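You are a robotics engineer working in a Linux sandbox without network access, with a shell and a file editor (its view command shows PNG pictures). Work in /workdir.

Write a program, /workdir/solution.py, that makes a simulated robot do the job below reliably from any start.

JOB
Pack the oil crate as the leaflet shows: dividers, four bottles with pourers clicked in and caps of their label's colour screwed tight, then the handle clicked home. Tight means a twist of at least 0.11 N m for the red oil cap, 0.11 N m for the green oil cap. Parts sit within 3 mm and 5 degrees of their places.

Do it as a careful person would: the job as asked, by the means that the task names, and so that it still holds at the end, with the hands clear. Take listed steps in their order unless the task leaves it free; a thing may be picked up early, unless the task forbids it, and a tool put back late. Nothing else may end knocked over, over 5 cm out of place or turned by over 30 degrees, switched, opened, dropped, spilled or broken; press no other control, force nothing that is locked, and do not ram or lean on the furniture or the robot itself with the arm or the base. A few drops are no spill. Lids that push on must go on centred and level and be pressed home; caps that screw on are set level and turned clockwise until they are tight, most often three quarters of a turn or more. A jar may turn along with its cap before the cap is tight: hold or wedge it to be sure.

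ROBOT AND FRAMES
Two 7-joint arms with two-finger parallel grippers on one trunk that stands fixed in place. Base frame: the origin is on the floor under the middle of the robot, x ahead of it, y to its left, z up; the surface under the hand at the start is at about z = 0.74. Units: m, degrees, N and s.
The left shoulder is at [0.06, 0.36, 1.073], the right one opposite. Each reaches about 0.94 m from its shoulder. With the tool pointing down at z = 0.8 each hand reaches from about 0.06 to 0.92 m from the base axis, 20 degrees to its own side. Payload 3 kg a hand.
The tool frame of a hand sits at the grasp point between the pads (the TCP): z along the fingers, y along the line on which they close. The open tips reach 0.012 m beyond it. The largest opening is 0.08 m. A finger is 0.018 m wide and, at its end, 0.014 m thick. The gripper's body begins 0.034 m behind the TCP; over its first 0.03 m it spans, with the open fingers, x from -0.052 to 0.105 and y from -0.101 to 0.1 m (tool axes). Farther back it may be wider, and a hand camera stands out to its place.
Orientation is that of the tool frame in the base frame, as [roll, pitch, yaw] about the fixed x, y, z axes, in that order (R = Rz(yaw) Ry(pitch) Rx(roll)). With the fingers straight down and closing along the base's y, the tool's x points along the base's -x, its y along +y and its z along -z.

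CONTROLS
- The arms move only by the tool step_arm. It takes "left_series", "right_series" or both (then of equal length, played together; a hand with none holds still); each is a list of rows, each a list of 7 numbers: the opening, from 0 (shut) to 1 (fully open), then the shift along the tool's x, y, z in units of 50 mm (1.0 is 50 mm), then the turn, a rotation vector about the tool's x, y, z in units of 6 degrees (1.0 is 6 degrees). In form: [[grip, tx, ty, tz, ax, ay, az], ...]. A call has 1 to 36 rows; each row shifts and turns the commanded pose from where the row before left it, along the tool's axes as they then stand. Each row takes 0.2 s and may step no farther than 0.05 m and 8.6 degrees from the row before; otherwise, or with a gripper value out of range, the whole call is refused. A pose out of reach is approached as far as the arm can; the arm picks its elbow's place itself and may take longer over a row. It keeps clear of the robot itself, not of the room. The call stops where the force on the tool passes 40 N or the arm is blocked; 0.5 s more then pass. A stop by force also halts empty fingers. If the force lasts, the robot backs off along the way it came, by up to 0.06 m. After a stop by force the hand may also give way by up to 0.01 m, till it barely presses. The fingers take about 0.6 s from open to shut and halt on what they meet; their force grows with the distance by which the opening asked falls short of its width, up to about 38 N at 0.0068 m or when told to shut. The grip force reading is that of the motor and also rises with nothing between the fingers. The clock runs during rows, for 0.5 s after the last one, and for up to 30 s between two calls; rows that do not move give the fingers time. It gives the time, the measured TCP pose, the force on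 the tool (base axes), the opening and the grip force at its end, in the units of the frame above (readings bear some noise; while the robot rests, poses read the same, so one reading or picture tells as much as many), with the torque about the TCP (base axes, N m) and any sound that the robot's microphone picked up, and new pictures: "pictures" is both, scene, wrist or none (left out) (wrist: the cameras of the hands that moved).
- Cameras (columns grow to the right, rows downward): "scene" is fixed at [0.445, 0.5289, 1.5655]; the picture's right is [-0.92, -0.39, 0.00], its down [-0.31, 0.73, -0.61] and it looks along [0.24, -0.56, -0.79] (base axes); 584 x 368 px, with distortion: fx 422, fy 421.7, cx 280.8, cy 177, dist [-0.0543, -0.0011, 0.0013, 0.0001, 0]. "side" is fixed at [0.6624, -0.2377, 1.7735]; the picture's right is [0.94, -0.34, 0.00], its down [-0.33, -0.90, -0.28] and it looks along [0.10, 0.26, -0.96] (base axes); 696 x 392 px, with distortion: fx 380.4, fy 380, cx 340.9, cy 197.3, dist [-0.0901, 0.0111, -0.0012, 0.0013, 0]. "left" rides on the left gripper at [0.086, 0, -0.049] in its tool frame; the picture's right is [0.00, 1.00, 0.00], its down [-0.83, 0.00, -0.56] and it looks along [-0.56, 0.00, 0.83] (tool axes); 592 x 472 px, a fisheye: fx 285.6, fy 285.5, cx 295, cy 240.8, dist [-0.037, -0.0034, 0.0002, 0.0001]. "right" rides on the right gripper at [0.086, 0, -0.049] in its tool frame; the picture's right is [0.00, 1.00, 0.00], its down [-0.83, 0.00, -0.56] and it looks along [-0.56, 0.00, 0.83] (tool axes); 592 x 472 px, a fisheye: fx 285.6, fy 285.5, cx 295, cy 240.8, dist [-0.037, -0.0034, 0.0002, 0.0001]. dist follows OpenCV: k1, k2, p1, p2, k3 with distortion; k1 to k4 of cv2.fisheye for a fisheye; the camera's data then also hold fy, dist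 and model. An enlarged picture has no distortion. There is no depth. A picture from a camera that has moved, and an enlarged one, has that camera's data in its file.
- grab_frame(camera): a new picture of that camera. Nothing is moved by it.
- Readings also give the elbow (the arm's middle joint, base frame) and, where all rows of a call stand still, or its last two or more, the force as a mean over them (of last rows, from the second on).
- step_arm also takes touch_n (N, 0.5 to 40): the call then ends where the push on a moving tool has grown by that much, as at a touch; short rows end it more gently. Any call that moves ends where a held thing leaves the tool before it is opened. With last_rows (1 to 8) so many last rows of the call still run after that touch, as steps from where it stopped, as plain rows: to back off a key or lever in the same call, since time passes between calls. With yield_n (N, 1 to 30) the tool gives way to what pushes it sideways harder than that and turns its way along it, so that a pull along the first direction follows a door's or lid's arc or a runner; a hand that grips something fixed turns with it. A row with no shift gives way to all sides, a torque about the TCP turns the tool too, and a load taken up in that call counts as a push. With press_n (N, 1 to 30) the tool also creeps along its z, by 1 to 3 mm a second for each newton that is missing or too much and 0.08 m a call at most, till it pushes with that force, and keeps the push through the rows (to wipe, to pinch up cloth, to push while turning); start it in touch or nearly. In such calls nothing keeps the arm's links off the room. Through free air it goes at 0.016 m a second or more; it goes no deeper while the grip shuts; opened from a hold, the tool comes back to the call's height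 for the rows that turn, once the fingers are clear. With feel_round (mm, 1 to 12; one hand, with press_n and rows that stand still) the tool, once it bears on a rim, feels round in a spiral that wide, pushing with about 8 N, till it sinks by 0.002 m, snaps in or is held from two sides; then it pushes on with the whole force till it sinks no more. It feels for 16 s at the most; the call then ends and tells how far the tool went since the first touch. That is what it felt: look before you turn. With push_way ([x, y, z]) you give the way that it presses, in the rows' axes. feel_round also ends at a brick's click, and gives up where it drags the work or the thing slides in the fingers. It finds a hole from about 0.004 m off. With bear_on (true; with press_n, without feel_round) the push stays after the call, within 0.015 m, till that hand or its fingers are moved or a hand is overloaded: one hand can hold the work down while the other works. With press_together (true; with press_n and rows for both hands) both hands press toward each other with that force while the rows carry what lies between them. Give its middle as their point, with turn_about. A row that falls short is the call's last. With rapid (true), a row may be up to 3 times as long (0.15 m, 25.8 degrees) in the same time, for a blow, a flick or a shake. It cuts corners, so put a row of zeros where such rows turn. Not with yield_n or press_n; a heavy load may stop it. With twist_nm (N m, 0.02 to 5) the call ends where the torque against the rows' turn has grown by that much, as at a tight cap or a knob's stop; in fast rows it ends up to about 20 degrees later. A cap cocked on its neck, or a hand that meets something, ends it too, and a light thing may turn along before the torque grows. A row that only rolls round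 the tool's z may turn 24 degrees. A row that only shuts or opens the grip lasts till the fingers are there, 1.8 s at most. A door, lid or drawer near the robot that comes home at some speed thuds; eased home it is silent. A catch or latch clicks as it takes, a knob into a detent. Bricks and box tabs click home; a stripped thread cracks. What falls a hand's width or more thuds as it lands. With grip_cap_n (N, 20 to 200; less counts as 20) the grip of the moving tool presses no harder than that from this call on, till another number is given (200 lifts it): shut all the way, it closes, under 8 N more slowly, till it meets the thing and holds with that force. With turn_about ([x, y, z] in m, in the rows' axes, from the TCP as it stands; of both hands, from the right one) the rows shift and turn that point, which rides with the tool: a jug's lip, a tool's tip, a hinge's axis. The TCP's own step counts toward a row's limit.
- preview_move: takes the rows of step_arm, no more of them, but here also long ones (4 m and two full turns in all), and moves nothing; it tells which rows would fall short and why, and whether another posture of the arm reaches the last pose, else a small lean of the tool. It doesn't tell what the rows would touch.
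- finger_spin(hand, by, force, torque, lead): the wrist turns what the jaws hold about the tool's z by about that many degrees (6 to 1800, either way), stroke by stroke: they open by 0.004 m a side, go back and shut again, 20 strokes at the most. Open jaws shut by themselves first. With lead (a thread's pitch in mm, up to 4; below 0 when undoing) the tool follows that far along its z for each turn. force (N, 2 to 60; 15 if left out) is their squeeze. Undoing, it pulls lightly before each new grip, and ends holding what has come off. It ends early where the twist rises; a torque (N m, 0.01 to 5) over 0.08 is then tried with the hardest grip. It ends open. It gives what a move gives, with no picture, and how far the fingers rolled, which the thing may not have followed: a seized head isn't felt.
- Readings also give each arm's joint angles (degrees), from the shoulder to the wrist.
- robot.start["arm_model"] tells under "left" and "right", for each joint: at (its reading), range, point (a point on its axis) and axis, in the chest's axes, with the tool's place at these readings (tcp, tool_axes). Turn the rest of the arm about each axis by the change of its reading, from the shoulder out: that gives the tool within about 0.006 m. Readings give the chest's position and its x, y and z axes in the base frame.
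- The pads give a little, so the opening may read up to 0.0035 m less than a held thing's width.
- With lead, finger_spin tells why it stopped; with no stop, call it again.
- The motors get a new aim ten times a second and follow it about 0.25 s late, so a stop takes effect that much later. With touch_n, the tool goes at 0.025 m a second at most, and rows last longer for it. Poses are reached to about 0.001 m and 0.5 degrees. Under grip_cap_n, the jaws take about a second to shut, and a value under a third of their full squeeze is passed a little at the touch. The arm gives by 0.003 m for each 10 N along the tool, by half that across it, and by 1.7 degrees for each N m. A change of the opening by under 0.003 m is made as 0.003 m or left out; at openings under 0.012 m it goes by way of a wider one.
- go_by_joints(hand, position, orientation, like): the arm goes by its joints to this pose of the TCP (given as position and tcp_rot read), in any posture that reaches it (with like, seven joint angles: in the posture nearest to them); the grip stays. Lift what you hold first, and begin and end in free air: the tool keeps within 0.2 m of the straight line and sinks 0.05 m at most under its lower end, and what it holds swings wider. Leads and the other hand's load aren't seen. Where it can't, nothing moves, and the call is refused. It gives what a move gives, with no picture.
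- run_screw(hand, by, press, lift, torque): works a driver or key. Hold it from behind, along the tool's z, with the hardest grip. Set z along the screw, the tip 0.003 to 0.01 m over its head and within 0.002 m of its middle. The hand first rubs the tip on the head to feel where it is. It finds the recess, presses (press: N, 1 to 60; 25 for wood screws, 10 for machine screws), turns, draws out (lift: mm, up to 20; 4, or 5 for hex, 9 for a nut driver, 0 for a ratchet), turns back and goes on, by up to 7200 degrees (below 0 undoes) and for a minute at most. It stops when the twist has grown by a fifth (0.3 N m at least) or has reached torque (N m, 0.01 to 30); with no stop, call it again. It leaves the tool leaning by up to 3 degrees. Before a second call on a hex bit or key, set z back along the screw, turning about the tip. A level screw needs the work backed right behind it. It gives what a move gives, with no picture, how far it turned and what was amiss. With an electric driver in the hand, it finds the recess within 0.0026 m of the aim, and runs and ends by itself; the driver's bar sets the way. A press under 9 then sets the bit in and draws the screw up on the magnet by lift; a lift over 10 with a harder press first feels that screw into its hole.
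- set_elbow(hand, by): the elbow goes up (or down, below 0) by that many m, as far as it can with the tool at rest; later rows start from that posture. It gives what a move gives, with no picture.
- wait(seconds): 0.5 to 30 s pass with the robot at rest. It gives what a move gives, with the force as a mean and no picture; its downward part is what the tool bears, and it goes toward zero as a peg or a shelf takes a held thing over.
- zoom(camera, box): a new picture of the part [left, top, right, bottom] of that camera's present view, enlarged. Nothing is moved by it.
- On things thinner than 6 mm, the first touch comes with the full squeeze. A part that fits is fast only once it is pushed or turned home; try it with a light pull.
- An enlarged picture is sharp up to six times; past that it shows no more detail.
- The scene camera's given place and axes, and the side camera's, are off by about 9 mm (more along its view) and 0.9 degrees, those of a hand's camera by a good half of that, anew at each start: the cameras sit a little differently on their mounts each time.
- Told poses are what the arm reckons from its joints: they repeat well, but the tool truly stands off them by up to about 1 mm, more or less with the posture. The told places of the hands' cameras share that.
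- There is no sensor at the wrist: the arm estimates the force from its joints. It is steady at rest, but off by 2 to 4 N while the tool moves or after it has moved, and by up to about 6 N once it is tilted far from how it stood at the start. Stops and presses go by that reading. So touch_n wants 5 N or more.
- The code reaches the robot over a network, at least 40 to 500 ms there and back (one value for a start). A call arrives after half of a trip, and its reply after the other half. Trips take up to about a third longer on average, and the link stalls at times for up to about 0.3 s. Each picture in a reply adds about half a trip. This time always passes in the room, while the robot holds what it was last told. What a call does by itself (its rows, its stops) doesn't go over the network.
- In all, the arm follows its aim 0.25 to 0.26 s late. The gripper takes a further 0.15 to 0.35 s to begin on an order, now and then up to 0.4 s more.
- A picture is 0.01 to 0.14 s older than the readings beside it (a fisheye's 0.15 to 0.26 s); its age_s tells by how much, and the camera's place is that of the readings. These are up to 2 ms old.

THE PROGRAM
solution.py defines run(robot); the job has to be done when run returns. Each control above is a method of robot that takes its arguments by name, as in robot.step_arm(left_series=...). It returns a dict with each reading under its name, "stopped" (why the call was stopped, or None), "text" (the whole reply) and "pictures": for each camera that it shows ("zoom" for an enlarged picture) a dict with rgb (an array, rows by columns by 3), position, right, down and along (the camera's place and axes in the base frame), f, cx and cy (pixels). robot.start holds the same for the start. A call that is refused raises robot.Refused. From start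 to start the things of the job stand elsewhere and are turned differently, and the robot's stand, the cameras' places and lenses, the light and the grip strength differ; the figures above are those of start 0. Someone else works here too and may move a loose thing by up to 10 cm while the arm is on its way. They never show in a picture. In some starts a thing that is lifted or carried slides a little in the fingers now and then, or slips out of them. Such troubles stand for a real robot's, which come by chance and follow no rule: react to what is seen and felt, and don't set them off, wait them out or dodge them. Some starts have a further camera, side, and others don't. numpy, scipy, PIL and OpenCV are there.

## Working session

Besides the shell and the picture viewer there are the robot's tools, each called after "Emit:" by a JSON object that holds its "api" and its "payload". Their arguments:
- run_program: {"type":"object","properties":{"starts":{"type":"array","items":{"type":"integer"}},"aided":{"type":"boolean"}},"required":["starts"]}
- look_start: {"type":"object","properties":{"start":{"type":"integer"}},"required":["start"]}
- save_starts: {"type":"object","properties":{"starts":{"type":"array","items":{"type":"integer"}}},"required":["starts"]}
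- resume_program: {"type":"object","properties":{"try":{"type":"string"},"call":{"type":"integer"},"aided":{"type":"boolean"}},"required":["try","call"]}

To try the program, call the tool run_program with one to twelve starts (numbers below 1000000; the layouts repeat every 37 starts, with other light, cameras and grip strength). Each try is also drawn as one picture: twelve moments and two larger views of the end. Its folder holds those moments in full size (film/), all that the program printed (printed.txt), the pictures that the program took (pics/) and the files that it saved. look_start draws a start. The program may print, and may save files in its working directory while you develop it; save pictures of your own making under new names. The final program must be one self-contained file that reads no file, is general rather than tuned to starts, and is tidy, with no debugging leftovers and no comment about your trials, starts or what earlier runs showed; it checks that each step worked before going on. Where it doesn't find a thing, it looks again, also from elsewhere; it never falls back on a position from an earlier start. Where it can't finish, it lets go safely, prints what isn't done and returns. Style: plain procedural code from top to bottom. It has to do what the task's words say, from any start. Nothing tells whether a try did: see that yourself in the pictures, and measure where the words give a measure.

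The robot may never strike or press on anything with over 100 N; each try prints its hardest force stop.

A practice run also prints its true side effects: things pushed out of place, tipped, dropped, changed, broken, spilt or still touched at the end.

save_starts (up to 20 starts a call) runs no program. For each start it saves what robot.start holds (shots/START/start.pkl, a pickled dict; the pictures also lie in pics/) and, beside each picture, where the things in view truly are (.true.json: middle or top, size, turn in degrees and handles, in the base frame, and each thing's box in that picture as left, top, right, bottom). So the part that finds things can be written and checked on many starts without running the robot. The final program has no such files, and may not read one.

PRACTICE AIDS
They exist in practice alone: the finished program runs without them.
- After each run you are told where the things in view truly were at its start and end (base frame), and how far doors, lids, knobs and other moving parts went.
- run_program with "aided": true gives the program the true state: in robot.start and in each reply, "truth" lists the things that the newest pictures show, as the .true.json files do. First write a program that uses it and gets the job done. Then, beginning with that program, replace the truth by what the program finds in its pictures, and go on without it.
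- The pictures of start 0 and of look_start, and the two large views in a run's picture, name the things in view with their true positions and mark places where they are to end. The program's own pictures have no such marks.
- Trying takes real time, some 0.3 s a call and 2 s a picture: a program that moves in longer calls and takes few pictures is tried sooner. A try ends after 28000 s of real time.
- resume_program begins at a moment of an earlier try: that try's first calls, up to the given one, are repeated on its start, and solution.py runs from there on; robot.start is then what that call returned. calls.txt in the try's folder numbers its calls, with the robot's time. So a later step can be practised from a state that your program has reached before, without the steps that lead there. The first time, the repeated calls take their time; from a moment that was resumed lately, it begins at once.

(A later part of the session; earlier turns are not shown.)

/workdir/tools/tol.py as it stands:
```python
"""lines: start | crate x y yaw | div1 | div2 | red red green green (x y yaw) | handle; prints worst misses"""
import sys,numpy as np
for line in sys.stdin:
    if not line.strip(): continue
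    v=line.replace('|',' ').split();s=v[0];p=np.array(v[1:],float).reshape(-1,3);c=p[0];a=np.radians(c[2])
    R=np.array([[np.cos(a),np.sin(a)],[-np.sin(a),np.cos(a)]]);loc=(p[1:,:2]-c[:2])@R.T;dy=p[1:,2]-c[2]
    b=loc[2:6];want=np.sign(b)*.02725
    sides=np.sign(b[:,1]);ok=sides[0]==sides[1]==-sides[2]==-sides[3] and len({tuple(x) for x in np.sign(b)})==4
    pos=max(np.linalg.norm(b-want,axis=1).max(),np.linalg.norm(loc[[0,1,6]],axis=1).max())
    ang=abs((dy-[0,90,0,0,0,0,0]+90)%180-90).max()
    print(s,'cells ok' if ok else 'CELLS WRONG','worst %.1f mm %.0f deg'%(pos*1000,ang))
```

```bash
cd /workdir && sed -n '1001,$p' solution.py | grep -n '#\|"""\|print(' | cut -c1-150; cp solution.py dev/solution_v14.py; md5sum solution.py
```

```text
15:    """Uses one of the robot's controls, keeps its readings, and notices when a held thing is gone."""
36:    """At yaw 0 the fingers close along y with the camera toward the robot; lean is a level rotation vector."""
41:    """The yaw at which the wrist's last joint is in the middle of its range."""
46:    """Yaw and lean of a tool pose; a yaw opposite the middle one counts to the side to which the wrist is wound."""
53:    """How much farther from the shoulder the wrist could be."""
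60:    """Level distances from the left shoulder and from the right."""
77:    """Rows that each roll the tool by so many degrees, clockwise as it looks along its fingers."""
88:    """Steps that lead from the present aim through the poses, with a pause at each corner."""
100:    """Plays rows for one hand or both; returns the last reply."""
122:    """Moves through the poses and makes sure that the last one is reached.
125:    """
151:    """Moves slowly till something is touched; tells whether it was."""
164:    """Slides the tool round in a small level spiral and back to its middle."""
179:    """Moves through the poses, if any, and takes a picture at rest."""
184:    """A new, enlarged picture of these points from where the view was taken."""
192:# ---------------------------------------------------------------- choosing grips and ways
194:# For each family: how wide it is between the pads, and how much wider the fingers open around it.
199:# Where along its axis a toppled thing is held, and how wide it is there.
207:    """Low and high corners of the boxes that make up the half of a hand on its +y side."""
226:    """Points of all that stands around, and the thing to which each belongs."""
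234:    """Tells of a small part whether it lies; one hand can stand it up."""
239:    """Tells of a big part whether it lies; it takes both hands to bring it upright."""
248:    """Distances from the hand of points that are given in the tool's axes."""
258:    """The cost of a tool pose, and the loose things that would have to make way for it."""
278:    """The tool's pose in a thing's axes; the thing may follow a lean of the tool, and may be put down at a slant."""
283:    """Holds from the side of the thing's top, each with the least slant at which it can then be put down."""
302:    """Steeply leaning holds on a small part, which serve only to carry it, as it rests, to a place with more room."""
315:    """Holds across the width of a big part that lies, which leave its top free for the other hand."""
342:    """Holds on the upper edge; a standing divider has play in its stand and follows a slight roll of the tool."""
373:    """The cost of trying again what went wrong before."""
379:    """Those of the ways that are open to this hand where the thing rests, cheapest first."""
394:    """Tells whether both hands can hold one thing in these ways, and whether each can draw back from there."""
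403:    """The pose at which both hands can hold a thing, each leaning in from its own side; or None."""
418:    """The ways in which this hand can get a fallen thing from the other one, which pinches it as it lies."""
432:    """The ways in which this hand can come to hold the thing, cheapest first."""
443:    """The cost of laying a small part down with its top away from the robot, where it is hard to take again."""
450:    """The cheapest pick together with a way to put the thing at one of the target poses, or None."""
479:    """Poses that lead to a goal close by: level till over it, then down."""
484:    """A function that tells how far given points lie below the highest of these points within the spread."""
497:    """Poses that lead to the goal: up, across above all that stands between, and down."""
510:    """The pose of a fallen part once it has sunk flat on the table."""
518:    """Straight ways along which a fallen part can slide to where it can be pinched, each with its cost and blockers."""
539:    """The cheapest way to slide a fallen part to open ground under shut fingers, or None."""
559:# ---------------------------------------------------------------- keeping track of things
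561:# Poses of the right hand for looking over the table (x, y, yaw, lean); the left hand mirrors them.
565:# How far a held thing is searched for, and how far it is likely to have slid: shifts and turns in the tool's axes.
566:# A held divider is seen only edge-on, which tells too little.
575:    """Pictures of the table from both hands; each further attempt takes them from other places."""
600:    """The seats of the present step that still need work."""
610:    """Notes a thing's new pose, and that of all that is packed in it."""
625:    """Sets the height of a loose thing by the surface on which it rests."""
634:    """Measures a resting thing anew close to where it was; tells whether it is there."""
650:    """Measures how a thing sits in the fingers; tells whether it was seen."""
672:    """Finds out how the hand cameras sit and see, and finds the crate on the way."""
684:    """Looks for a crate that has been moved, with all that is in it; tells whether it was found."""
696:    """Tells of an empty arm whether its elbow has wandered far from the usual posture, in which it reads truest."""
718:    """A picture from as close over a place as there is room, with the wrist turned this far from its middle."""
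727:    """Looks closely at how a thing rests near its place: from two sides, then from others till it is made out."""
748:    """Looks whether a missing part has dropped into this seat."""
760:    """Looks whether a divider in truth hangs with one end on the crate's rim; if so, it counts as loose there."""
777:    """Settles which way up the standing dividers are; where their slots hardly show, as the open seats want them."""
795:    """Brings the list of things up to date; returns the kinds that are still missing."""
844:# ---------------------------------------------------------------- taking and putting
850:    """A direction in which to draw back from a hold: along the fingers, and upward as far as their gap allows."""
855:    """Brings the open fingers over the last stretch to a thing, and shuts them on it."""
885:    """Holds a pinched thing out to the other hand, which takes it by its top; the empty hand then draws back.
888:    """
914:    """Opens the fingers around a thing that now rests at this pose, and draws back."""
922:    """Carries the held thing to a free place and stands it there, or as nearly as the hand can."""
941:    """Poses at which a loose thing can stand clear of the points that are needed for other work, best first."""
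970:    """Asks the robot whether its arms can do a pick and the put that follows."""
981:    """Stands a loose thing clear of the points that are needed for other work; tells whether anything was moved."""
999:    """Parks one of the things that stand in the way of a plan; tells whether it could."""
1005:    """Does one step toward sliding a fallen part to where it can be pinched; tells whether it could."""
1022:# ---------------------------------------------------------------- getting ready
1030:    """Does one step toward standing up the small parts that lie; tells whether a step was done."""
1035:    """If the far divider is out of reach, draws its tray a little closer by the near one; tells whether it did."""
1075:    """How far each loose thing would be from the crate at this pose."""
1081:    """Does one step toward standing the crate where both hands reach all of it; tells whether one was needed."""
1112:    """How badly the crate would stand after a straight drag; infinite if something is in its way."""
1123:    """Drags the loaded crate by an uncapped bottle, into reach and away from loose parts; tells whether it could."""
1143:# ---------------------------------------------------------------- packing
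1145:# For each family: how far above its seat it begins to go in, from how much higher the seat is looked at,
1146:# how far above the seat it may come to rest before it is made fast, and how often it is tried.
1152:# Where the attempts aim, in the tool's axes, from the measured place.
1155:# A part that has gone in this deep is let go and looked at: it may have slid in the fingers and be home already.
1158:# In N m: well above the 0.11 that counts as tight.
1163:    """Where each part belongs, in the order of the leaflet: in the crate's axes, or in those of the part below."""
1178:    """The cheapest way to fill one of the seats, or to go on with a part that is in its seat but not yet fast."""
1195:    """The tool pose that brings the held part to its seat, as both were last measured."""
1200:    """Measures the held part and its seat in the same pictures, so that the camera's errors cancel.
1203:    """
1222:    """Pushes lightly toward a height over the goal, and wiggles if resisted; tells whether the tool got there."""
1230:    """Feels down toward the goal, with a wiggle where the part sticks; tells whether it got there."""
1241:    """Lowers the held part into a narrow place; tells whether it went all the way.
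1244:    """
1278:    """Presses the held part into its seat; tells whether it was heard to click."""
1283:    """Turns the gripped cap slowly, bearing down on it so that the crate stays put; tells whether the twist rose."""
1289:    """Runs the held cap down its three turns of thread; tells whether it was found tight twice at one angle.
1292:    """
1311:    """Looks at a part that was just let go; tells whether it sits right in its seat."""
1356:    """Does one step toward bringing a loose part to where it can be taken for packing; tells whether it could."""
1363:    """Does the next thing that brings one of these seats closer to being done."""
1374:    """Returns a held thing to where it was taken; if it was turned upright since, it is stood on a free place."""
1402:# ---------------------------------------------------------------- the whole job
1433:            print(f"Trouble: {trouble}.")
1439:            print(f"Trouble: {trouble}.")
1441:    print("Not done: " + ", ".join(undone) + "." if undone else "The crate is packed.")
36e018424cc5244585468a1afcf9e6cc  solution.py
```

Emit:
{"api": "run_program", "payload": {"starts": [266,267,268,269,270,271,272,273,274,275,276,277]}}

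```text
start 266: the program ran to its end; ended at 1154 s after 395 calls; force stops 0; side effects: none; picture: runs/081_start266/film.png
truly, at the start (base frame, m): oil gift crate middle [0.645, -0.146, 0.773], turned 91.0 degrees; slotted divider middle [0.678, 0.146, 0.773], turned -87.0 degrees; slotted divider middle [0.723, 0.148, 0.773], turned -87.0 degrees; sesame oil bottle middle [0.6, 0.178, 0.809], turned -127.0 degrees; sesame oil bottle middle [0.627, -0.435, 0.809], turned 127.0 degrees; perilla oil bottle middle [0.637, 0.1, 0.809], turned -176.0 degrees; perilla oil bottle middle [0.657, -0.332, 0.809], turned -118.0 degrees; oil pourer middle [0.494, -0.01, 0.751], turned 49.0 degrees; red oil cap middle [0.478, 0.051, 0.76], turned -105.0 degrees; oil pourer middle [0.55, -0.403, 0.756], turned -90.0 degrees; red oil cap middle [0.52, -0.29, 0.76], turned -90.0 degrees; oil pourer middle [0.534, 0.111, 0.756], turned -87.0 degrees; green oil cap middle [0.485, 0.161, 0.76], turned 55.0 degrees; oil pourer middle [0.564, -0.29, 0.756], turned -106.0 degrees; green oil cap middle [0.501, -0.375, 0.76], turned 25.0 degrees; crate handle middle [0.73, -0.375, 0.825], turned -90.0 degrees
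truly, at the end (base frame, m): oil gift crate middle [0.612, -0.114, 0.773], turned 91.0 degrees; slotted divider middle [0.612, -0.114, 0.776], turned -90.0 degrees; slotted divider middle [0.613, -0.114, 0.776], turned 1.0 degrees; sesame oil bottle middle [0.585, -0.088, 0.812], turned -88.0 degrees; sesame oil bottle middle [0.586, -0.14, 0.812], turned -89.0 degrees; perilla oil bottle middle [0.64, -0.14, 0.812], turned 91.0 degrees; perilla oil bottle middle [0.639, -0.087, 0.812], turned -89.0 degrees; oil pourer middle [0.586, -0.14, 0.879], turned 49.0 degrees; red oil cap middle [0.586, -0.14, 0.879], turned -149.0 degrees; oil pourer middle [0.64, -0.14, 0.879], turned -60.0 degrees; red oil cap middle [0.585, -0.088, 0.879], turned -76.0 degrees; oil pourer middle [0.639, -0.087, 0.879], turned -88.0 degrees; green oil cap middle [0.64, -0.14, 0.879], turned 10.0 degrees; oil pourer middle [0.585, -0.088, 0.879], turned -89.0 degrees; green oil cap middle [0.639, -0.087, 0.879], turned 69.0 degrees; crate handle middle [0.612, -0.114, 0.856], turned -89.0 degrees
The crate is packed.

start 267: the program ran to its end; ended at 986 s after 366 calls; force stops 0; side effects: none; picture: runs/081_start267/film.png
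truly, at the start (base frame, m): oil gift crate middle [0.701, -0.122, 0.773], turned -71.0 degrees; slotted divider middle [0.795, 0.135, 0.773], turned -90.0 degrees; slotted divider middle [0.84, 0.135, 0.773], turned -90.0 degrees; sesame oil bottle middle [0.717, 0.2, 0.809], turned -54.0 degrees; sesame oil bottle middle [0.648, -0.39, 0.809], turned 106.0 degrees; perilla oil bottle middle [0.726, 0.059, 0.809], turned -177.0 degrees; perilla oil bottle middle [0.723, -0.295, 0.809], turned -114.0 degrees; oil pourer middle [0.626, 0.166, 0.756], turned -36.0 degrees; red oil cap middle [0.554, 0.045, 0.755], turned 115.0 degrees; oil pourer middle [0.719, -0.358, 0.756], turned -13.0 degrees; red oil cap middle [0.625, -0.276, 0.76], turned -87.0 degrees; oil pourer middle [0.622, 0.103, 0.756], turned 28.0 degrees; green oil cap middle [0.729, 0.281, 0.755], turned 23.0 degrees; oil pourer middle [0.662, -0.321, 0.756], turned -57.0 degrees; green oil cap middle [0.56, -0.521, 0.755], turned 32.0 degrees; crate handle middle [0.83, -0.375, 0.825], turned -90.0 degrees
truly, at the end (base frame, m): oil gift crate middle [0.635, -0.094, 0.773], turned -68.0 degrees; slotted divider middle [0.635, -0.094, 0.776], turned -68.0 degrees; slotted divider middle [0.635, -0.093, 0.776], turned -158.0 degrees; sesame oil bottle middle [0.601, -0.078, 0.812], turned -68.0 degrees; sesame oil bottle middle [0.62, -0.128, 0.812], turned 112.0 degrees; perilla oil bottle middle [0.67, -0.109, 0.812], turned 112.0 degrees; perilla oil bottle middle [0.65, -0.058, 0.812], turned -68.0 degrees; oil pourer middle [0.65, -0.058, 0.879], turned -27.0 degrees; red oil cap middle [0.62, -0.128, 0.879], turned 17.0 degrees; oil pourer middle [0.67, -0.109, 0.879], turned 39.0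 degrees; red oil cap middle [0.601, -0.078, 0.879], turned -81.0 degrees; oil pourer middle [0.62, -0.128, 0.879], turned 34.0 degrees; green oil cap middle [0.65, -0.058, 0.879], turned -1.0 degrees; oil pourer middle [0.601, -0.078, 0.879], turned -65.0 degrees; green oil cap middle [0.67, -0.109, 0.879], turned 39.0 degrees; crate handle middle [0.635, -0.094, 0.856], turned -68.0 degrees
The crate is packed.

start 268: the program ran to its end; ended at 1151 s after 409 calls; force stops 0; side effects: none; picture: runs/081_start268/film.png
truly, at the start (base frame, m): oil gift crate middle [0.764, 0.02, 0.773], turned -60.0 degrees; slotted divider middle [0.841, 0.279, 0.773], turned -88.0 degrees; slotted divider middle [0.886, 0.28, 0.773], turned -88.0 degrees; sesame oil bottle middle [0.779, 0.314, 0.809], turned 141.0 degrees; sesame oil bottle middle [0.77, -0.275, 0.809], turned -90.0 degrees; perilla oil bottle middle [0.795, 0.227, 0.809], turned -118.0 degrees; perilla oil bottle middle [0.754, -0.141, 0.809], turned 152.0 degrees; oil pourer middle [0.642, 0.43, 0.751], turned 68.0 degrees; red oil cap middle [0.715, 0.212, 0.76], turned -38.0 degrees; oil pourer middle [0.685, -0.266, 0.756], turned -60.0 degrees; red oil cap middle [0.769, -0.211, 0.76], turned -24.0 degrees; oil pourer middle [0.632, 0.244, 0.756], turned -92.0 degrees; green oil cap middle [0.698, 0.301, 0.76], turned 10.0 degrees; oil pourer middle [0.7, -0.197, 0.756], turned -90.0 degrees; green oil cap middle [0.605, -0.087, 0.755], turned -1.0 degrees; crate handle middle [0.88, -0.225, 0.825], turned -90.0 degrees
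truly, at the end (base frame, m): oil gift crate middle [0.69, 0.013, 0.773], turned -57.0 degrees; slotted divider middle [0.69, 0.013, 0.776], turned -57.0 degrees; slotted divider middle [0.69, 0.013, 0.776], turned -147.0 degrees; sesame oil bottle middle [0.653, 0.022, 0.812], turned 123.0 degrees; sesame oil bottle middle [0.682, -0.024, 0.812], turned -56.0 degrees; perilla oil bottle middle [0.726, 0.005, 0.812], turned -57.0 degrees; perilla oil bottle middle [0.697, 0.05, 0.812], turned 126.0 degrees; oil pourer middle [0.653, 0.022, 0.879], turned 77.0 degrees; red oil cap middle [0.653, 0.022, 0.879], turned -59.0 degrees; oil pourer middle [0.682, -0.024, 0.879], turned -56.0 degrees; red oil cap middle [0.682, -0.024, 0.879], turned 40.0 degrees; oil pourer middle [0.726, 0.005, 0.879], turned -88.0 degrees; green oil cap middle [0.726, 0.005, 0.879], turned 30.0 degrees; oil pourer middle [0.697, 0.05, 0.879], turned -85.0 degrees; green oil cap middle [0.697, 0.05, 0.879], turned 63.0 degrees; crate handle middle [0.69, 0.013, 0.856], turned -57.0 degrees
Trouble: the pourer isn't where it was.
The crate is packed.

start 269: the program ran to its end; ended at 1122 s after 419 calls; force stops 0; side effects: none; picture: runs/081_start269/film.png
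truly, at the start (base frame, m): oil gift crate middle [0.775, -0.071, 0.773], turned 10.0 degrees; slotted divider middle [0.795, 0.185, 0.773], turned -90.0 degrees; slotted divider middle [0.84, 0.185, 0.773], turned -90.0 degrees; sesame oil bottle middle [0.732, 0.2, 0.809], turned -171.0 degrees; sesame oil bottle middle [0.622, -0.151, 0.804], turned -167.0 degrees; perilla oil bottle middle [0.741, 0.098, 0.809], turned -1.0 degrees; perilla oil bottle middle [0.745, -0.352, 0.809], turned 68.0 degrees; oil pourer middle [0.573, 0.039, 0.751], turned 100.0 degrees; red oil cap middle [0.664, 0.078, 0.76], turned 161.0 degrees; oil pourer middle [0.68, -0.365, 0.756], turned -12.0 degrees; red oil cap middle [0.661, -0.259, 0.76], turned -112.0 degrees; oil pourer middle [0.531, 0.145, 0.75], turned -95.0 degrees; green oil cap middle [0.668, 0.259, 0.76], turned 65.0 degrees; oil pourer middle [0.738, -0.259, 0.756], turned 87.0 degrees; green oil cap middle [0.6, -0.446, 0.76], turned -156.0 degrees; crate handle middle [0.833, -0.346, 0.825], turned -89.0 degrees
truly, at the end (base frame, m): oil gift crate middle [0.681, -0.041, 0.773], turned 3.0 degrees; slotted divider middle [0.681, -0.041, 0.776], turned 3.0 degrees; slotted divider middle [0.682, -0.041, 0.776], turned -87.0 degrees; sesame oil bottle middle [0.706, -0.014, 0.812], turned -177.0 degrees; sesame oil bottle middle [0.654, -0.015, 0.812], turned -177.0 degrees; perilla oil bottle middle [0.709, -0.066, 0.812], turned 3.0 degrees; perilla oil bottle middle [0.655, -0.069, 0.812], turned -177.0 degrees; oil pourer middle [0.655, -0.069, 0.879], turned -151.0 degrees; red oil cap middle [0.654, -0.015, 0.879], turned -151.0 degrees; oil pourer middle [0.709, -0.066, 0.879], turned -9.0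 degrees; red oil cap middle [0.706, -0.014, 0.879], turned -116.0 degrees; oil pourer middle [0.706, -0.014, 0.879], turned 23.0 degrees; green oil cap middle [0.655, -0.069, 0.879], turned 83.0 degrees; oil pourer middle [0.654, -0.015, 0.879], turned 90.0 degrees; green oil cap middle [0.709, -0.066, 0.879], turned 163.0 degrees; crate handle middle [0.681, -0.041, 0.856], turned -177.0 degrees
Trouble: the red cap isn't where it was.
The crate is packed.

start 270: the program ran to its end; ended at 1287 s after 479 calls; force stops 0; side effects: none; picture: runs/081_start270/film.png
truly, at the start (base frame, m): oil gift crate middle [0.793, -0.088, 0.773], turned -161.0 degrees; slotted divider middle [0.845, 0.185, 0.773], turned -90.0 degrees; slotted divider middle [0.89, 0.185, 0.773], turned -90.0 degrees; sesame oil bottle middle [0.789, 0.281, 0.809], turned -48.0 degrees; sesame oil bottle middle [0.686, -0.313, 0.809], turned 178.0 degrees; perilla oil bottle middle [0.801, 0.195, 0.809], turned -172.0 degrees; perilla oil bottle middle [0.757, -0.25, 0.809], turned 73.0 degrees; oil pourer middle [0.623, 0.328, 0.751], turned -127.0 degrees; red oil cap middle [0.644, 0.102, 0.76], turned -130.0 degrees; oil pourer middle [0.689, -0.257, 0.756], turned -31.0 degrees; red oil cap middle [0.661, -0.065, 0.755], turned 128.0 degrees; oil pourer middle [0.651, 0.193, 0.756], turned -132.0 degrees; green oil cap middle [0.67, 0.27, 0.76], turned -90.0 degrees; oil pourer middle [0.742, -0.331, 0.756], turned 147.0 degrees; green oil cap middle [0.652, -0.416, 0.76], turned -92.0 degrees; crate handle middle [0.865, -0.339, 0.825], turned -92.0 degrees
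truly, at the end (base frame, m): oil gift crate middle [0.674, -0.037, 0.773], turned 167.0 degrees; slotted divider middle [0.674, -0.037, 0.776], turned 167.0 degrees; slotted divider middle [0.674, -0.037, 0.776], turned -103.0 degrees; sesame oil bottle middle [0.655, -0.004, 0.812], turned -13.0 degrees; sesame oil bottle middle [0.706, -0.017, 0.812], turned 168.0 degrees; perilla oil bottle middle [0.693, -0.069, 0.812], turned 166.0 degrees; perilla oil bottle middle [0.642, -0.057, 0.812], turned 167.0 degrees; red oil cap middle [0.655, -0.004, 0.879], turned -100.0 degrees; oil pourer middle [0.706, -0.017, 0.879], turned -27.0 degrees; red oil cap middle [0.706, -0.017, 0.879], turned 131.0 degrees; oil pourer middle [0.642, -0.057, 0.879], turned 168.0 degrees; green oil cap middle [0.693, -0.069, 0.879], turned -89.0 degrees; oil pourer middle [0.693, -0.069, 0.879], turned 164.0 degrees; green oil cap middle [0.642, -0.057, 0.879], turned -31.0 degrees; crate handle middle [0.674, -0.037, 0.856], turned 167.0 degrees
Trouble: the arm was stopped: stopped in row 2 (left hand): the held thing left the tool; the commanded pose is now the measured one.
Trouble: the green bottle slipped out of the left hand.
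Trouble: the pourer isn't where it was.
The crate is packed.

start 271: the program ran to its end; ended at 1149 s after 457 calls; force stops 0; side effects: none; picture: runs/081_start271/film.png
truly, at the start (base frame, m): oil gift crate middle [0.705, -0.019, 0.773], turned -17.0 degrees; slotted divider middle [0.846, 0.23, 0.773], turned -90.0 degrees; slotted divider middle [0.891, 0.23, 0.773], turned -90.0 degrees; sesame oil bottle middle [0.752, 0.303, 0.809], turned -10.0 degrees; sesame oil bottle middle [0.764, -0.316, 0.809], turned -89.0 degrees; perilla oil bottle middle [0.772, 0.167, 0.809], turned 98.0 degrees; perilla oil bottle middle [0.79, -0.179, 0.809], turned -108.0 degrees; oil pourer middle [0.674, 0.286, 0.756], turned -72.0 degrees; red oil cap middle [0.598, 0.136, 0.755], turned -1.0 degrees; oil pourer middle [0.683, -0.238, 0.756], turned -140.0 degrees; red oil cap middle [0.662, -0.183, 0.76], turned -89.0 degrees; oil pourer middle [0.646, 0.231, 0.756], turned -39.0 degrees; green oil cap middle [0.603, 0.297, 0.755], turned -22.0 degrees; oil pourer middle [0.777, -0.241, 0.756], turned 86.0 degrees; green oil cap middle [0.692, -0.36, 0.76], turned -121.0 degrees; crate handle middle [0.873, -0.265, 0.825], turned -89.0 degrees
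truly, at the end (base frame, m): oil gift crate middle [0.729, -0.01, 0.773], turned -41.0 degrees; slotted divider middle [0.729, -0.01, 0.776], turned -41.0 degrees; slotted divider middle [0.729, -0.009, 0.776], turned -131.0 degrees; sesame oil bottle middle [0.732, -0.047, 0.812], turned -38.0 degrees; sesame oil bottle middle [0.692, -0.012, 0.812], turned -41.0 degrees; perilla oil bottle middle [0.726, 0.028, 0.812], turned 140.0 degrees; perilla oil bottle middle [0.767, -0.008, 0.812], turned 139.0 degrees; oil pourer middle [0.726, 0.028, 0.879], turned -116.0 degrees; red oil cap middle [0.692, -0.012, 0.879], turned -161.0 degrees; oil pourer middle [0.767, -0.008, 0.879], turned -171.0 degrees; red oil cap middle [0.732, -0.047, 0.879], turned -82.0 degrees; oil pourer middle [0.692, -0.012, 0.879], turned -67.0 degrees; green oil cap middle [0.767, -0.008, 0.879], turned -47.0 degrees; oil pourer middle [0.732, -0.047, 0.879], turned 106.0 degrees; green oil cap middle [0.726, 0.028, 0.879], turned -109.0 degrees; crate handle middle [0.729, -0.01, 0.856], turned -41.0 degrees
The crate is packed.

start 272: the program ran to its end; ended at 1156 s after 396 calls; force stops 0; side effects: none; picture: runs/081_start272/film.png
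truly, at the start (base frame, m): oil gift crate middle [0.69, -0.073, 0.773], turned -176.0 degrees; slotted divider middle [0.695, 0.185, 0.773], turned -90.0 degrees; slotted divider middle [0.74, 0.185, 0.773], turned -90.0 degrees; sesame oil bottle middle [0.645, 0.273, 0.809], turned -104.0 degrees; sesame oil bottle middle [0.61, -0.382, 0.809], turned -89.0 degrees; perilla oil bottle middle [0.594, 0.113, 0.809], turned 59.0 degrees; perilla oil bottle middle [0.619, -0.315, 0.809], turned -109.0 degrees; oil pourer middle [0.55, 0.213, 0.756], turned -90.0 degrees; red oil cap middle [0.496, 0.192, 0.76], turned 135.0 degrees; oil pourer middle [0.539, -0.362, 0.756], turned -89.0 degrees; red oil cap middle [0.518, -0.147, 0.755], turned 117.0 degrees; oil pourer middle [0.457, 0.123, 0.751], turned -130.0 degrees; green oil cap middle [0.54, 0.269, 0.76], turned -150.0 degrees; oil pourer middle [0.538, -0.306, 0.756], turned -89.0 degrees; green oil cap middle [0.491, -0.312, 0.76], turned 83.0 degrees; crate handle middle [0.719, -0.33, 0.825], turned -89.0 degrees
truly, at the end (base frame, m): oil gift crate middle [0.667, -0.046, 0.773], turned -173.0 degrees; slotted divider middle [0.667, -0.046, 0.776], turned 7.0 degrees; slotted divider middle [0.667, -0.046, 0.776], turned -83.0 degrees; sesame oil bottle middle [0.638, -0.023, 0.812], turned -173.0 degrees; sesame oil bottle middle [0.691, -0.016, 0.812], turned 7.0 degrees; perilla oil bottle middle [0.644, -0.075, 0.812], turned 7.0 degrees; perilla oil bottle middle [0.696, -0.07, 0.812], turned -83.0 degrees; oil pourer middle [0.644, -0.075, 0.879], turned -82.0 degrees; red oil cap middle [0.638, -0.023, 0.879], turned -172.0 degrees; oil pourer middle [0.638, -0.023, 0.879], turned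 -81.0 degrees; red oil cap middle [0.691, -0.016, 0.879], turned 109.0 degrees; oil pourer middle [0.691, -0.016, 0.879], turned -80.0 degrees; green oil cap middle [0.696, -0.07, 0.879], turned 174.0 degrees; oil pourer middle [0.696, -0.07, 0.879], turned -79.0 degrees; green oil cap middle [0.644, -0.075, 0.879], turned 135.0 degrees; crate handle middle [0.667, -0.046, 0.856], turned -173.0 degrees
Trouble: the fingers didn't close well on the pourer.
The crate is packed.

start 273: the program ran to its end; ended at 1049 s after 391 calls; force stops 0; side effects: none; picture: runs/081_start273/film.png
truly, at the start (base frame, m): oil gift crate middle [0.795, -0.03, 0.773], turned -10.0 degrees; slotted divider middle [0.8, 0.254, 0.773], turned -91.0 degrees; slotted divider middle [0.845, 0.254, 0.773], turned -91.0 degrees; sesame oil bottle middle [0.734, 0.322, 0.809], turned -163.0 degrees; sesame oil bottle middle [0.707, -0.329, 0.809], turned -15.0 degrees; perilla oil bottle middle [0.73, 0.217, 0.809], turned 89.0 degrees; perilla oil bottle middle [0.651, -0.192, 0.809], turned -18.0 degrees; oil pourer middle [0.566, 0.087, 0.751], turned -111.0 degrees; red oil cap middle [0.646, 0.224, 0.76], turned -137.0 degrees; oil pourer middle [0.62, -0.296, 0.756], turned -86.0 degrees; red oil cap middle [0.61, -0.128, 0.755], turned 60.0 degrees; oil pourer middle [0.552, 0.129, 0.751], turned -7.0 degrees; green oil cap middle [0.658, 0.281, 0.76], turned -163.0 degrees; oil pourer middle [0.711, -0.198, 0.756], turned 43.0 degrees; green oil cap middle [0.62, -0.36, 0.76], turned -90.0 degrees; crate handle middle [0.83, -0.275, 0.825], turned -90.0 degrees
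truly, at the end (base frame, m): oil gift crate middle [0.701, 0.0, 0.773], turned -10.0 degrees; slotted divider middle [0.701, 0.0, 0.776], turned -10.0 degrees; slotted divider middle [0.701, 0.0, 0.776], turned -100.0 degrees; sesame oil bottle middle [0.723, -0.031, 0.812], turned 171.0 degrees; sesame oil bottle middle [0.67, -0.021, 0.812], turned -10.0 degrees; perilla oil bottle middle [0.68, 0.031, 0.812], turned -9.0 degrees; perilla oil bottle middle [0.731, 0.021, 0.812], turned -10.0 degrees; oil pourer middle [0.67, -0.021, 0.879], turned -141.0 degrees; red oil cap middle [0.723, -0.031, 0.879], turned -131.0 degrees; oil pourer middle [0.68, 0.031, 0.879], turned -79.0 degrees; red oil cap middle [0.67, -0.021, 0.879], turned 95.0 degrees; oil pourer middle [0.731, 0.021, 0.879], turned -6.0 degrees; green oil cap middle [0.731, 0.021, 0.879], turned -158.0 degrees; oil pourer middle [0.723, -0.031, 0.879], turned 49.0 degrees; green oil cap middle [0.68, 0.031, 0.879], turned -84.0 degrees; crate handle middle [0.701, 0.0, 0.856], turned 170.0 degrees
The crate is packed.

start 274: the program ran to its end; ended at 978 s after 373 calls; force stops 0; side effects: none; picture: runs/081_start274/film.png
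truly, at the start (base frame, m): oil gift crate middle [0.682, -0.103, 0.773], turned 75.0 degrees; slotted divider middle [0.695, 0.185, 0.773], turned -90.0 degrees; slotted divider middle [0.74, 0.185, 0.773], turned -90.0 degrees; sesame oil bottle middle [0.581, 0.256, 0.809], turned 105.0 degrees; sesame oil bottle middle [0.621, -0.373, 0.809], turned 116.0 degrees; perilla oil bottle middle [0.62, 0.153, 0.809], turned -22.0 degrees; perilla oil bottle middle [0.647, -0.274, 0.809], turned -48.0 degrees; oil pourer middle [0.604, 0.329, 0.751], turned 23.0 degrees; red oil cap middle [0.492, 0.154, 0.76], turned 48.0 degrees; oil pourer middle [0.531, -0.332, 0.756], turned -148.0 degrees; red oil cap middle [0.523, -0.258, 0.76], turned -96.0 degrees; oil pourer middle [0.556, 0.131, 0.756], turned -48.0 degrees; green oil cap middle [0.452, 0.223, 0.755], turned 18.0 degrees; oil pourer middle [0.51, -0.13, 0.751], turned -173.0 degrees; green oil cap middle [0.49, -0.38, 0.76], turned -63.0 degrees; crate handle middle [0.723, -0.365, 0.825], turned -96.0 degrees
truly, at the end (base frame, m): oil gift crate middle [0.661, -0.061, 0.773], turned 73.0 degrees; slotted divider middle [0.662, -0.061, 0.776], turned -107.0 degrees; slotted divider middle [0.662, -0.061, 0.776], turned -17.0 degrees; sesame oil bottle middle [0.629, -0.079, 0.812], turned 75.0 degrees; sesame oil bottle middle [0.645, -0.028, 0.812], turned -107.0 degrees; perilla oil bottle middle [0.695, -0.044, 0.812], turned -106.0 degrees; perilla oil bottle middle [0.679, -0.095, 0.812], turned 73.0 degrees; oil pourer middle [0.629, -0.079, 0.879], turned 34.0 degrees; red oil cap middle [0.645, -0.028, 0.879], turned 77.0 degrees; oil pourer middle [0.679, -0.095, 0.879], turned -149.0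 degrees; red oil cap middle [0.629, -0.079, 0.879], turned -99.0 degrees; oil pourer middle [0.645, -0.028, 0.879], turned -49.0 degrees; green oil cap middle [0.679, -0.095, 0.879], turned -44.0 degrees; oil pourer middle [0.695, -0.044, 0.879], turned -171.0 degrees; green oil cap middle [0.695, -0.044, 0.879], turned -27.0 degrees; crate handle middle [0.661, -0.061, 0.856], turned -107.0 degrees
The crate is packed.

start 275: the program ran to its end; ended at 1469 s after 516 calls; force stops 1, the hardest at 40 N; side effects: none; picture: runs/081_start275/film.png
truly, at the start (base frame, m): oil gift crate middle [0.792, -0.115, 0.773], turned -22.0 degrees; slotted divider middle [0.785, 0.15, 0.773], turned -88.0 degrees; slotted divider middle [0.83, 0.152, 0.773], turned -88.0 degrees; sesame oil bottle middle [0.708, 0.197, 0.809], turned -88.0 degrees; sesame oil bottle middle [0.651, -0.346, 0.809], turned 94.0 degrees; perilla oil bottle middle [0.737, 0.074, 0.809], turned -65.0 degrees; perilla oil bottle middle [0.759, -0.4, 0.809], turned -118.0 degrees; oil pourer middle [0.567, -0.012, 0.751], turned 78.0 degrees; red oil cap middle [0.651, 0.06, 0.76], turned -146.0 degrees; oil pourer middle [0.65, -0.403, 0.756], turned -90.0 degrees; red oil cap middle [0.71, -0.323, 0.76], turned 25.0 degrees; oil pourer middle [0.626, 0.146, 0.756], turned -13.0 degrees; green oil cap middle [0.621, 0.218, 0.76], turned 57.0 degrees; oil pourer middle [0.624, -0.23, 0.751], turned 47.0 degrees; green oil cap middle [0.612, -0.522, 0.755], turned 46.0 degrees; crate handle middle [0.83, -0.375, 0.825], turned -90.0 degrees
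truly, at the end (base frame, m): oil gift crate middle [0.583, -0.119, 0.773], turned 9.0 degrees; slotted divider middle [0.583, -0.119, 0.776], turned -171.0 degrees; slotted divider middle [0.583, -0.119, 0.776], turned -81.0 degrees; sesame oil bottle middle [0.561, -0.149, 0.812], turned -171.0 degrees; sesame oil bottle middle [0.614, -0.14, 0.812], turned 10.0 degrees; perilla oil bottle middle [0.605, -0.089, 0.812], turned -171.0 degrees; perilla oil bottle middle [0.553, -0.097, 0.812], turned 10.0 degrees; oil pourer middle [0.605, -0.089, 0.879], turned 69.0 degrees; red oil cap middle [0.561, -0.149, 0.879], turned -168.0 degrees; red oil cap middle [0.614, -0.14, 0.879], turned 53.0 degrees; oil pourer middle [0.561, -0.149, 0.879], turned -18.0 degrees; green oil cap middle [0.605, -0.089, 0.879], turned 57.0 degrees; green oil cap middle [0.553, -0.097, 0.879], turned 4.0 degrees; crate handle middle [0.583, -0.119, 0.856], turned -171.0 degrees; handle tray middle [0.725, -0.375, 0.752], turned -90.0 degrees
Trouble: the divider won't go in.
Trouble: the arm was stopped: stopped in row 3 (left hand): the force on the tool passed its limit at 40 N (the readings are from after the stop); the commanded pose is now the measured one.
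Trouble: the red bottle slipped out of the right hand.
Trouble: the green bottle can't be made out in the fingers.
Trouble: the green cap slipped out of the right hand.
The crate is packed.

start 276: the program ran to its end; ended at 1275 s after 465 calls; force stops 0; side effects: none; picture: runs/081_start276/film.png
truly, at the start (base frame, m): oil gift crate middle [0.735, -0.164, 0.773], turned -103.0 degrees; slotted divider middle [0.795, 0.085, 0.773], turned -90.0 degrees; slotted divider middle [0.84, 0.085, 0.773], turned -90.0 degrees; sesame oil bottle middle [0.746, 0.146, 0.809], turned -69.0 degrees; sesame oil bottle middle [0.72, -0.475, 0.809], turned -90.0 degrees; perilla oil bottle middle [0.743, 0.035, 0.809], turned -39.0 degrees; perilla oil bottle middle [0.752, -0.4, 0.809], turned -104.0 degrees; oil pourer middle [0.56, 0.222, 0.751], turned 28.0 degrees; red oil cap middle [0.658, 0.014, 0.76], turned -167.0 degrees; oil pourer middle [0.616, -0.444, 0.756], turned -152.0 degrees; red oil cap middle [0.633, -0.334, 0.76], turned 142.0 degrees; oil pourer middle [0.597, 0.043, 0.756], turned 63.0 degrees; green oil cap middle [0.659, 0.117, 0.76], turned 65.0 degrees; oil pourer middle [0.624, -0.206, 0.751], turned -75.0 degrees; green oil cap middle [0.657, -0.523, 0.76], turned 103.0 degrees; crate handle middle [0.83, -0.425, 0.825], turned -90.0 degrees
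truly, at the end (base frame, m): oil gift crate middle [0.62, -0.125, 0.773], turned -99.0 degrees; slotted divider middle [0.62, -0.125, 0.776], turned -99.0 degrees; slotted divider middle [0.621, -0.124, 0.776], turned -9.0 degrees; sesame oil bottle middle [0.59, -0.146, 0.812], turned -99.0 degrees; sesame oil bottle middle [0.598, -0.095, 0.812], turned -99.0 degrees; perilla oil bottle middle [0.652, -0.103, 0.812], turned -99.0 degrees; perilla oil bottle middle [0.642, -0.154, 0.812], turned -99.0 degrees; oil pourer middle [0.652, -0.103, 0.879], turned 35.0 degrees; red oil cap middle [0.59, -0.146, 0.879], turned -129.0 degrees; oil pourer middle [0.642, -0.154, 0.879], turned -131.0 degrees; red oil cap middle [0.598, -0.095, 0.879], turned 151.0 degrees; oil pourer middle [0.59, -0.146, 0.879], turned 70.0 degrees; green oil cap middle [0.652, -0.103, 0.879], turned 72.0 degrees; oil pourer middle [0.598, -0.095, 0.879], turned -68.0 degrees; green oil cap middle [0.642, -0.154, 0.879], turned 139.0 degrees; crate handle middle [0.62, -0.125, 0.856], turned -98.0 degrees
Trouble: the red cap isn't where it was.
The crate is packed.

start 277: the program ran to its end; ended at 1181 s after 420 calls; force stops 0; side effects: none; picture: runs/081_start277/film.png
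truly, at the start (base frame, m): oil gift crate middle [0.759, -0.036, 0.773], turned 44.0 degrees; slotted divider middle [0.795, 0.235, 0.773], turned -90.0 degrees; slotted divider middle [0.84, 0.235, 0.773], turned -90.0 degrees; sesame oil bottle middle [0.681, 0.312, 0.809], turned -173.0 degrees; sesame oil bottle middle [0.721, -0.336, 0.809], turned -92.0 degrees; perilla oil bottle middle [0.735, 0.151, 0.809], turned -48.0 degrees; perilla oil bottle middle [0.706, -0.267, 0.809], turned -175.0 degrees; oil pourer middle [0.623, 0.4, 0.75], turned 12.0 degrees; red oil cap middle [0.62, 0.15, 0.76], turned -90.0 degrees; oil pourer middle [0.67, -0.337, 0.756], turned 6.0 degrees; red oil cap middle [0.626, -0.086, 0.755], turned 147.0 degrees; oil pourer middle [0.554, 0.185, 0.751], turned 127.0 degrees; green oil cap middle [0.604, 0.297, 0.76], turned -143.0 degrees; oil pourer middle [0.631, -0.211, 0.756], turned -168.0 degrees; green oil cap middle [0.685, -0.392, 0.76], turned 54.0 degrees; crate handle middle [0.832, -0.289, 0.825], turned -92.0 degrees
truly, at the end (base frame, m): oil gift crate middle [0.7, 0.001, 0.773], turned 43.0 degrees; slotted divider middle [0.701, 0.0, 0.776], turned -137.0 degrees; slotted divider middle [0.701, 0.001, 0.776], turned -47.0 degrees; sesame oil bottle middle [0.702, 0.038, 0.812], turned -137.0 degrees; sesame oil bottle middle [0.663, 0.002, 0.812], turned -135.0 degrees; perilla oil bottle middle [0.698, -0.037, 0.812], turned -137.0 degrees; perilla oil bottle middle [0.738, -0.001, 0.812], turned -137.0 degrees; oil pourer middle [0.663, 0.002, 0.879], turned 177.0 degrees; red oil cap middle [0.702, 0.038, 0.879], turned -92.0 degrees; oil pourer middle [0.702, 0.038, 0.879], turned 2.0 degrees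; red oil cap middle [0.663, 0.002, 0.879], turned 177.0 degrees; oil pourer middle [0.698, -0.037, 0.879], turned 176.0 degrees; green oil cap middle [0.698, -0.037, 0.879], turned 127.0 degrees; oil pourer middle [0.738, -0.001, 0.879], turned -168.0 degrees; green oil cap middle [0.738, -0.001, 0.879], turned 40.0 degrees; crate handle middle [0.7, 0.001, 0.856], turned -137.0 degrees
The crate is packed.
```

```bash
cd /workdir && python tools/tol.py <<'E'
266 | 0.612 -0.114 91 | 0.612 -0.114 -90 | 0.613 -0.114 1 | 0.585 -0.088 -88 0.586 -0.14 -89 0.64 -0.14 91 0.639 -0.087 -89 | 0.612 -0.114 -89
267 | 0.635 -0.094 -68 | 0.635 -0.094 -68 | 0.635 -0.093 -158 | 0.601 -0.078 -68 0.62 -0.128 112 0.67 -0.109 112 0.65 -0.058 -68 | 0.635 -0.094 -68
268 | 0.69 0.013 -57 | 0.69 0.013 -57 | 0.69 0.013 -147 | 0.653 0.022 123 0.682 -0.024 -56 0.726 0.005 -57 0.697 0.05 126 | 0.69 0.013 -57
269 | 0.681 -0.041 3 | 0.681 -0.041 3 | 0.682 -0.041 -87 | 0.706 -0.014 -177 0.654 -0.015 -177 0.709 -0.066 3 0.655 -0.069 -177 | 0.681 -0.041 -177
270 | 0.674 -0.037 167 | 0.674 -0.037 167 | 0.674 -0.037 -103 | 0.655 -0.004 -13 0.706 -0.017 168 0.693 -0.069 166 0.642 -0.057 167 | 0.674 -0.037 167
271 | 0.729 -0.01 -41 | 0.729 -0.01 -41 | 0.729 -0.009 -131 | 0.732 -0.047 -38 0.692 -0.012 -41 0.726 0.028 140 0.767 -0.008 139 | 0.729 -0.01 -41
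272 | 0.667 -0.046 -173 | 0.667 -0.046 7 | 0.667 -0.046 -83 | 0.638 -0.023 -173 0.691 -0.016 7 0.644 -0.075 7 0.696 -0.07 -83 | 0.667 -0.046 -173
273 | 0.701 0.0 -10 | 0.701 0.0 -10 | 0.701 0.0 -100 | 0.723 -0.031 171 0.67 -0.021 -10 0.68 0.031 -9 0.731 0.021 -10 | 0.701 0.0 170
274 | 0.661 -0.061 73 | 0.662 -0.061 -107 | 0.662 -0.061 -17 | 0.629 -0.079 75 0.645 -0.028 -107 0.695 -0.044 -106 0.679 -0.095 73 | 0.661 -0.061 -107
275 | 0.583 -0.119 9 | 0.583 -0.119 -171 | 0.583 -0.119 -81 | 0.561 -0.149 -171 0.614 -0.14 10 0.605 -0.089 -171 0.553 -0.097 10 | 0.583 -0.119 -171
276 | 0.62 -0.125 -99 | 0.62 -0.125 -99 | 0.621 -0.124 -9 | 0.59 -0.146 -99 0.598 -0.095 -99 0.652 -0.103 -99 0.642 -0.154 -99 | 0.62 -0.125 -98
277 | 0.7 0.001 43 | 0.701 0.0 -137 | 0.701 0.001 -47 | 0.702 0.038 -137 0.663 0.002 -135 0.698 -0.037 -137 0.738 -0.001 -137 | 0.7 0.001 -137
E
ls runs/081_start275 runs/081_start275/film; ls runs/081_start275/pics | wc -l; head -c 1500 runs/081_start275/calls.txt
```

```text
266 cells ok worst 1.9 mm 1 deg
267 cells ok worst 1.7 mm 0 deg
268 cells ok worst 1.7 mm 3 deg
269 cells ok worst 1.8 mm 0 deg
270 cells ok worst 1.6 mm 1 deg
271 cells ok worst 1.6 mm 3 deg
272 cells ok worst 1.5 mm 90 deg
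273 cells ok worst 1.9 mm 1 deg
274 cells ok worst 2.3 mm 2 deg
275 cells ok worst 1.7 mm 1 deg
276 cells ok worst 2.3 mm 1 deg
277 cells ok worst 1.6 mm 2 deg
runs/081_start275:
calls.txt
film
film.png
pics
printed.txt
solution.py

runs/081_start275/film:
00_0s.png
01_67s.png
02_106s.png
03_136s.png
04_219s.png
05_313s.png
06_454s.png
07_649s.png
08_915s.png
09_1093s.png
10_1307s.png
11_1469s.png
372
1 1.4 s step_arm
2 2.2 s step_arm
3 5.3 s step_arm
4 9.1 s step_arm
5 11.4 s step_arm
6 15.3 s step_arm
7 19.4 s step_arm
8 55.4 s step_arm
9 60.2 s step_arm
10 61.6 s step_arm
11 62.4 s step_arm
12 63.3 s step_arm
13 65.6 s step_arm
14 66.9 s step_arm
15 68.0 s step_arm
16 70.9 s step_arm
17 72.7 s step_arm
18 74.0 s step_arm
19 75.3 s step_arm
20 76.4 s step_arm
21 81.6 s step_arm
22 86.7 s step_arm
23 87.9 s step_arm
24 90.0 s step_arm
25 91.3 s step_arm
26 92.4 s step_arm
27 97.3 s step_arm
28 99.3 s step_arm
29 100.5 s step_arm
30 101.4 s step_arm
31 103.0 s step_arm
32 103.9 s step_arm
33 105.6 s step_arm
34 106.7 s step_arm
35 108.4 s step_arm
36 109.7 s step_arm
37 115.0 s step_arm
38 116.1 s step_arm
39 117.8 s step_arm
40 119.3 s step_arm
41 120.2 s step_arm
42 121.9 s step_arm
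43 123.2 s step_arm
44 128.4 s step_arm
45 129.3 s step_arm
46 134.6 s step_arm
47 135.7 s step_arm
48 137.4 s step_arm
49 138.9 s step_arm
50 140.6 s step_arm
51 141.8 s step_arm
52 147.1 s step_arm
53 148.0 s step_arm
54 153.3 s step_arm
55 154.4 s step_arm
56 158.7 s step_arm
57 160.2 s step_arm
58 161.9 s step_arm
59 163.1 s step_arm
60 164.4 s step_arm
61 165.7 s step_arm
62 168.0 s step_arm
63 169.7 s step_arm
64 175.0 s step_arm
65 178.7 s step_arm
66 181.0 s step_arm
67 184.9 s step_arm
68 189.0 s step_arm
69 218.9 s step_arm
70 224.0 s go_by_joints
71 227.7 s step_arm
72 231.9 s step_arm
73 250.7 s step_arm
74 251.9 s step_arm
75 252.8 s step_arm
76 254.8 s step_arm
77 256.1 s step_a
```

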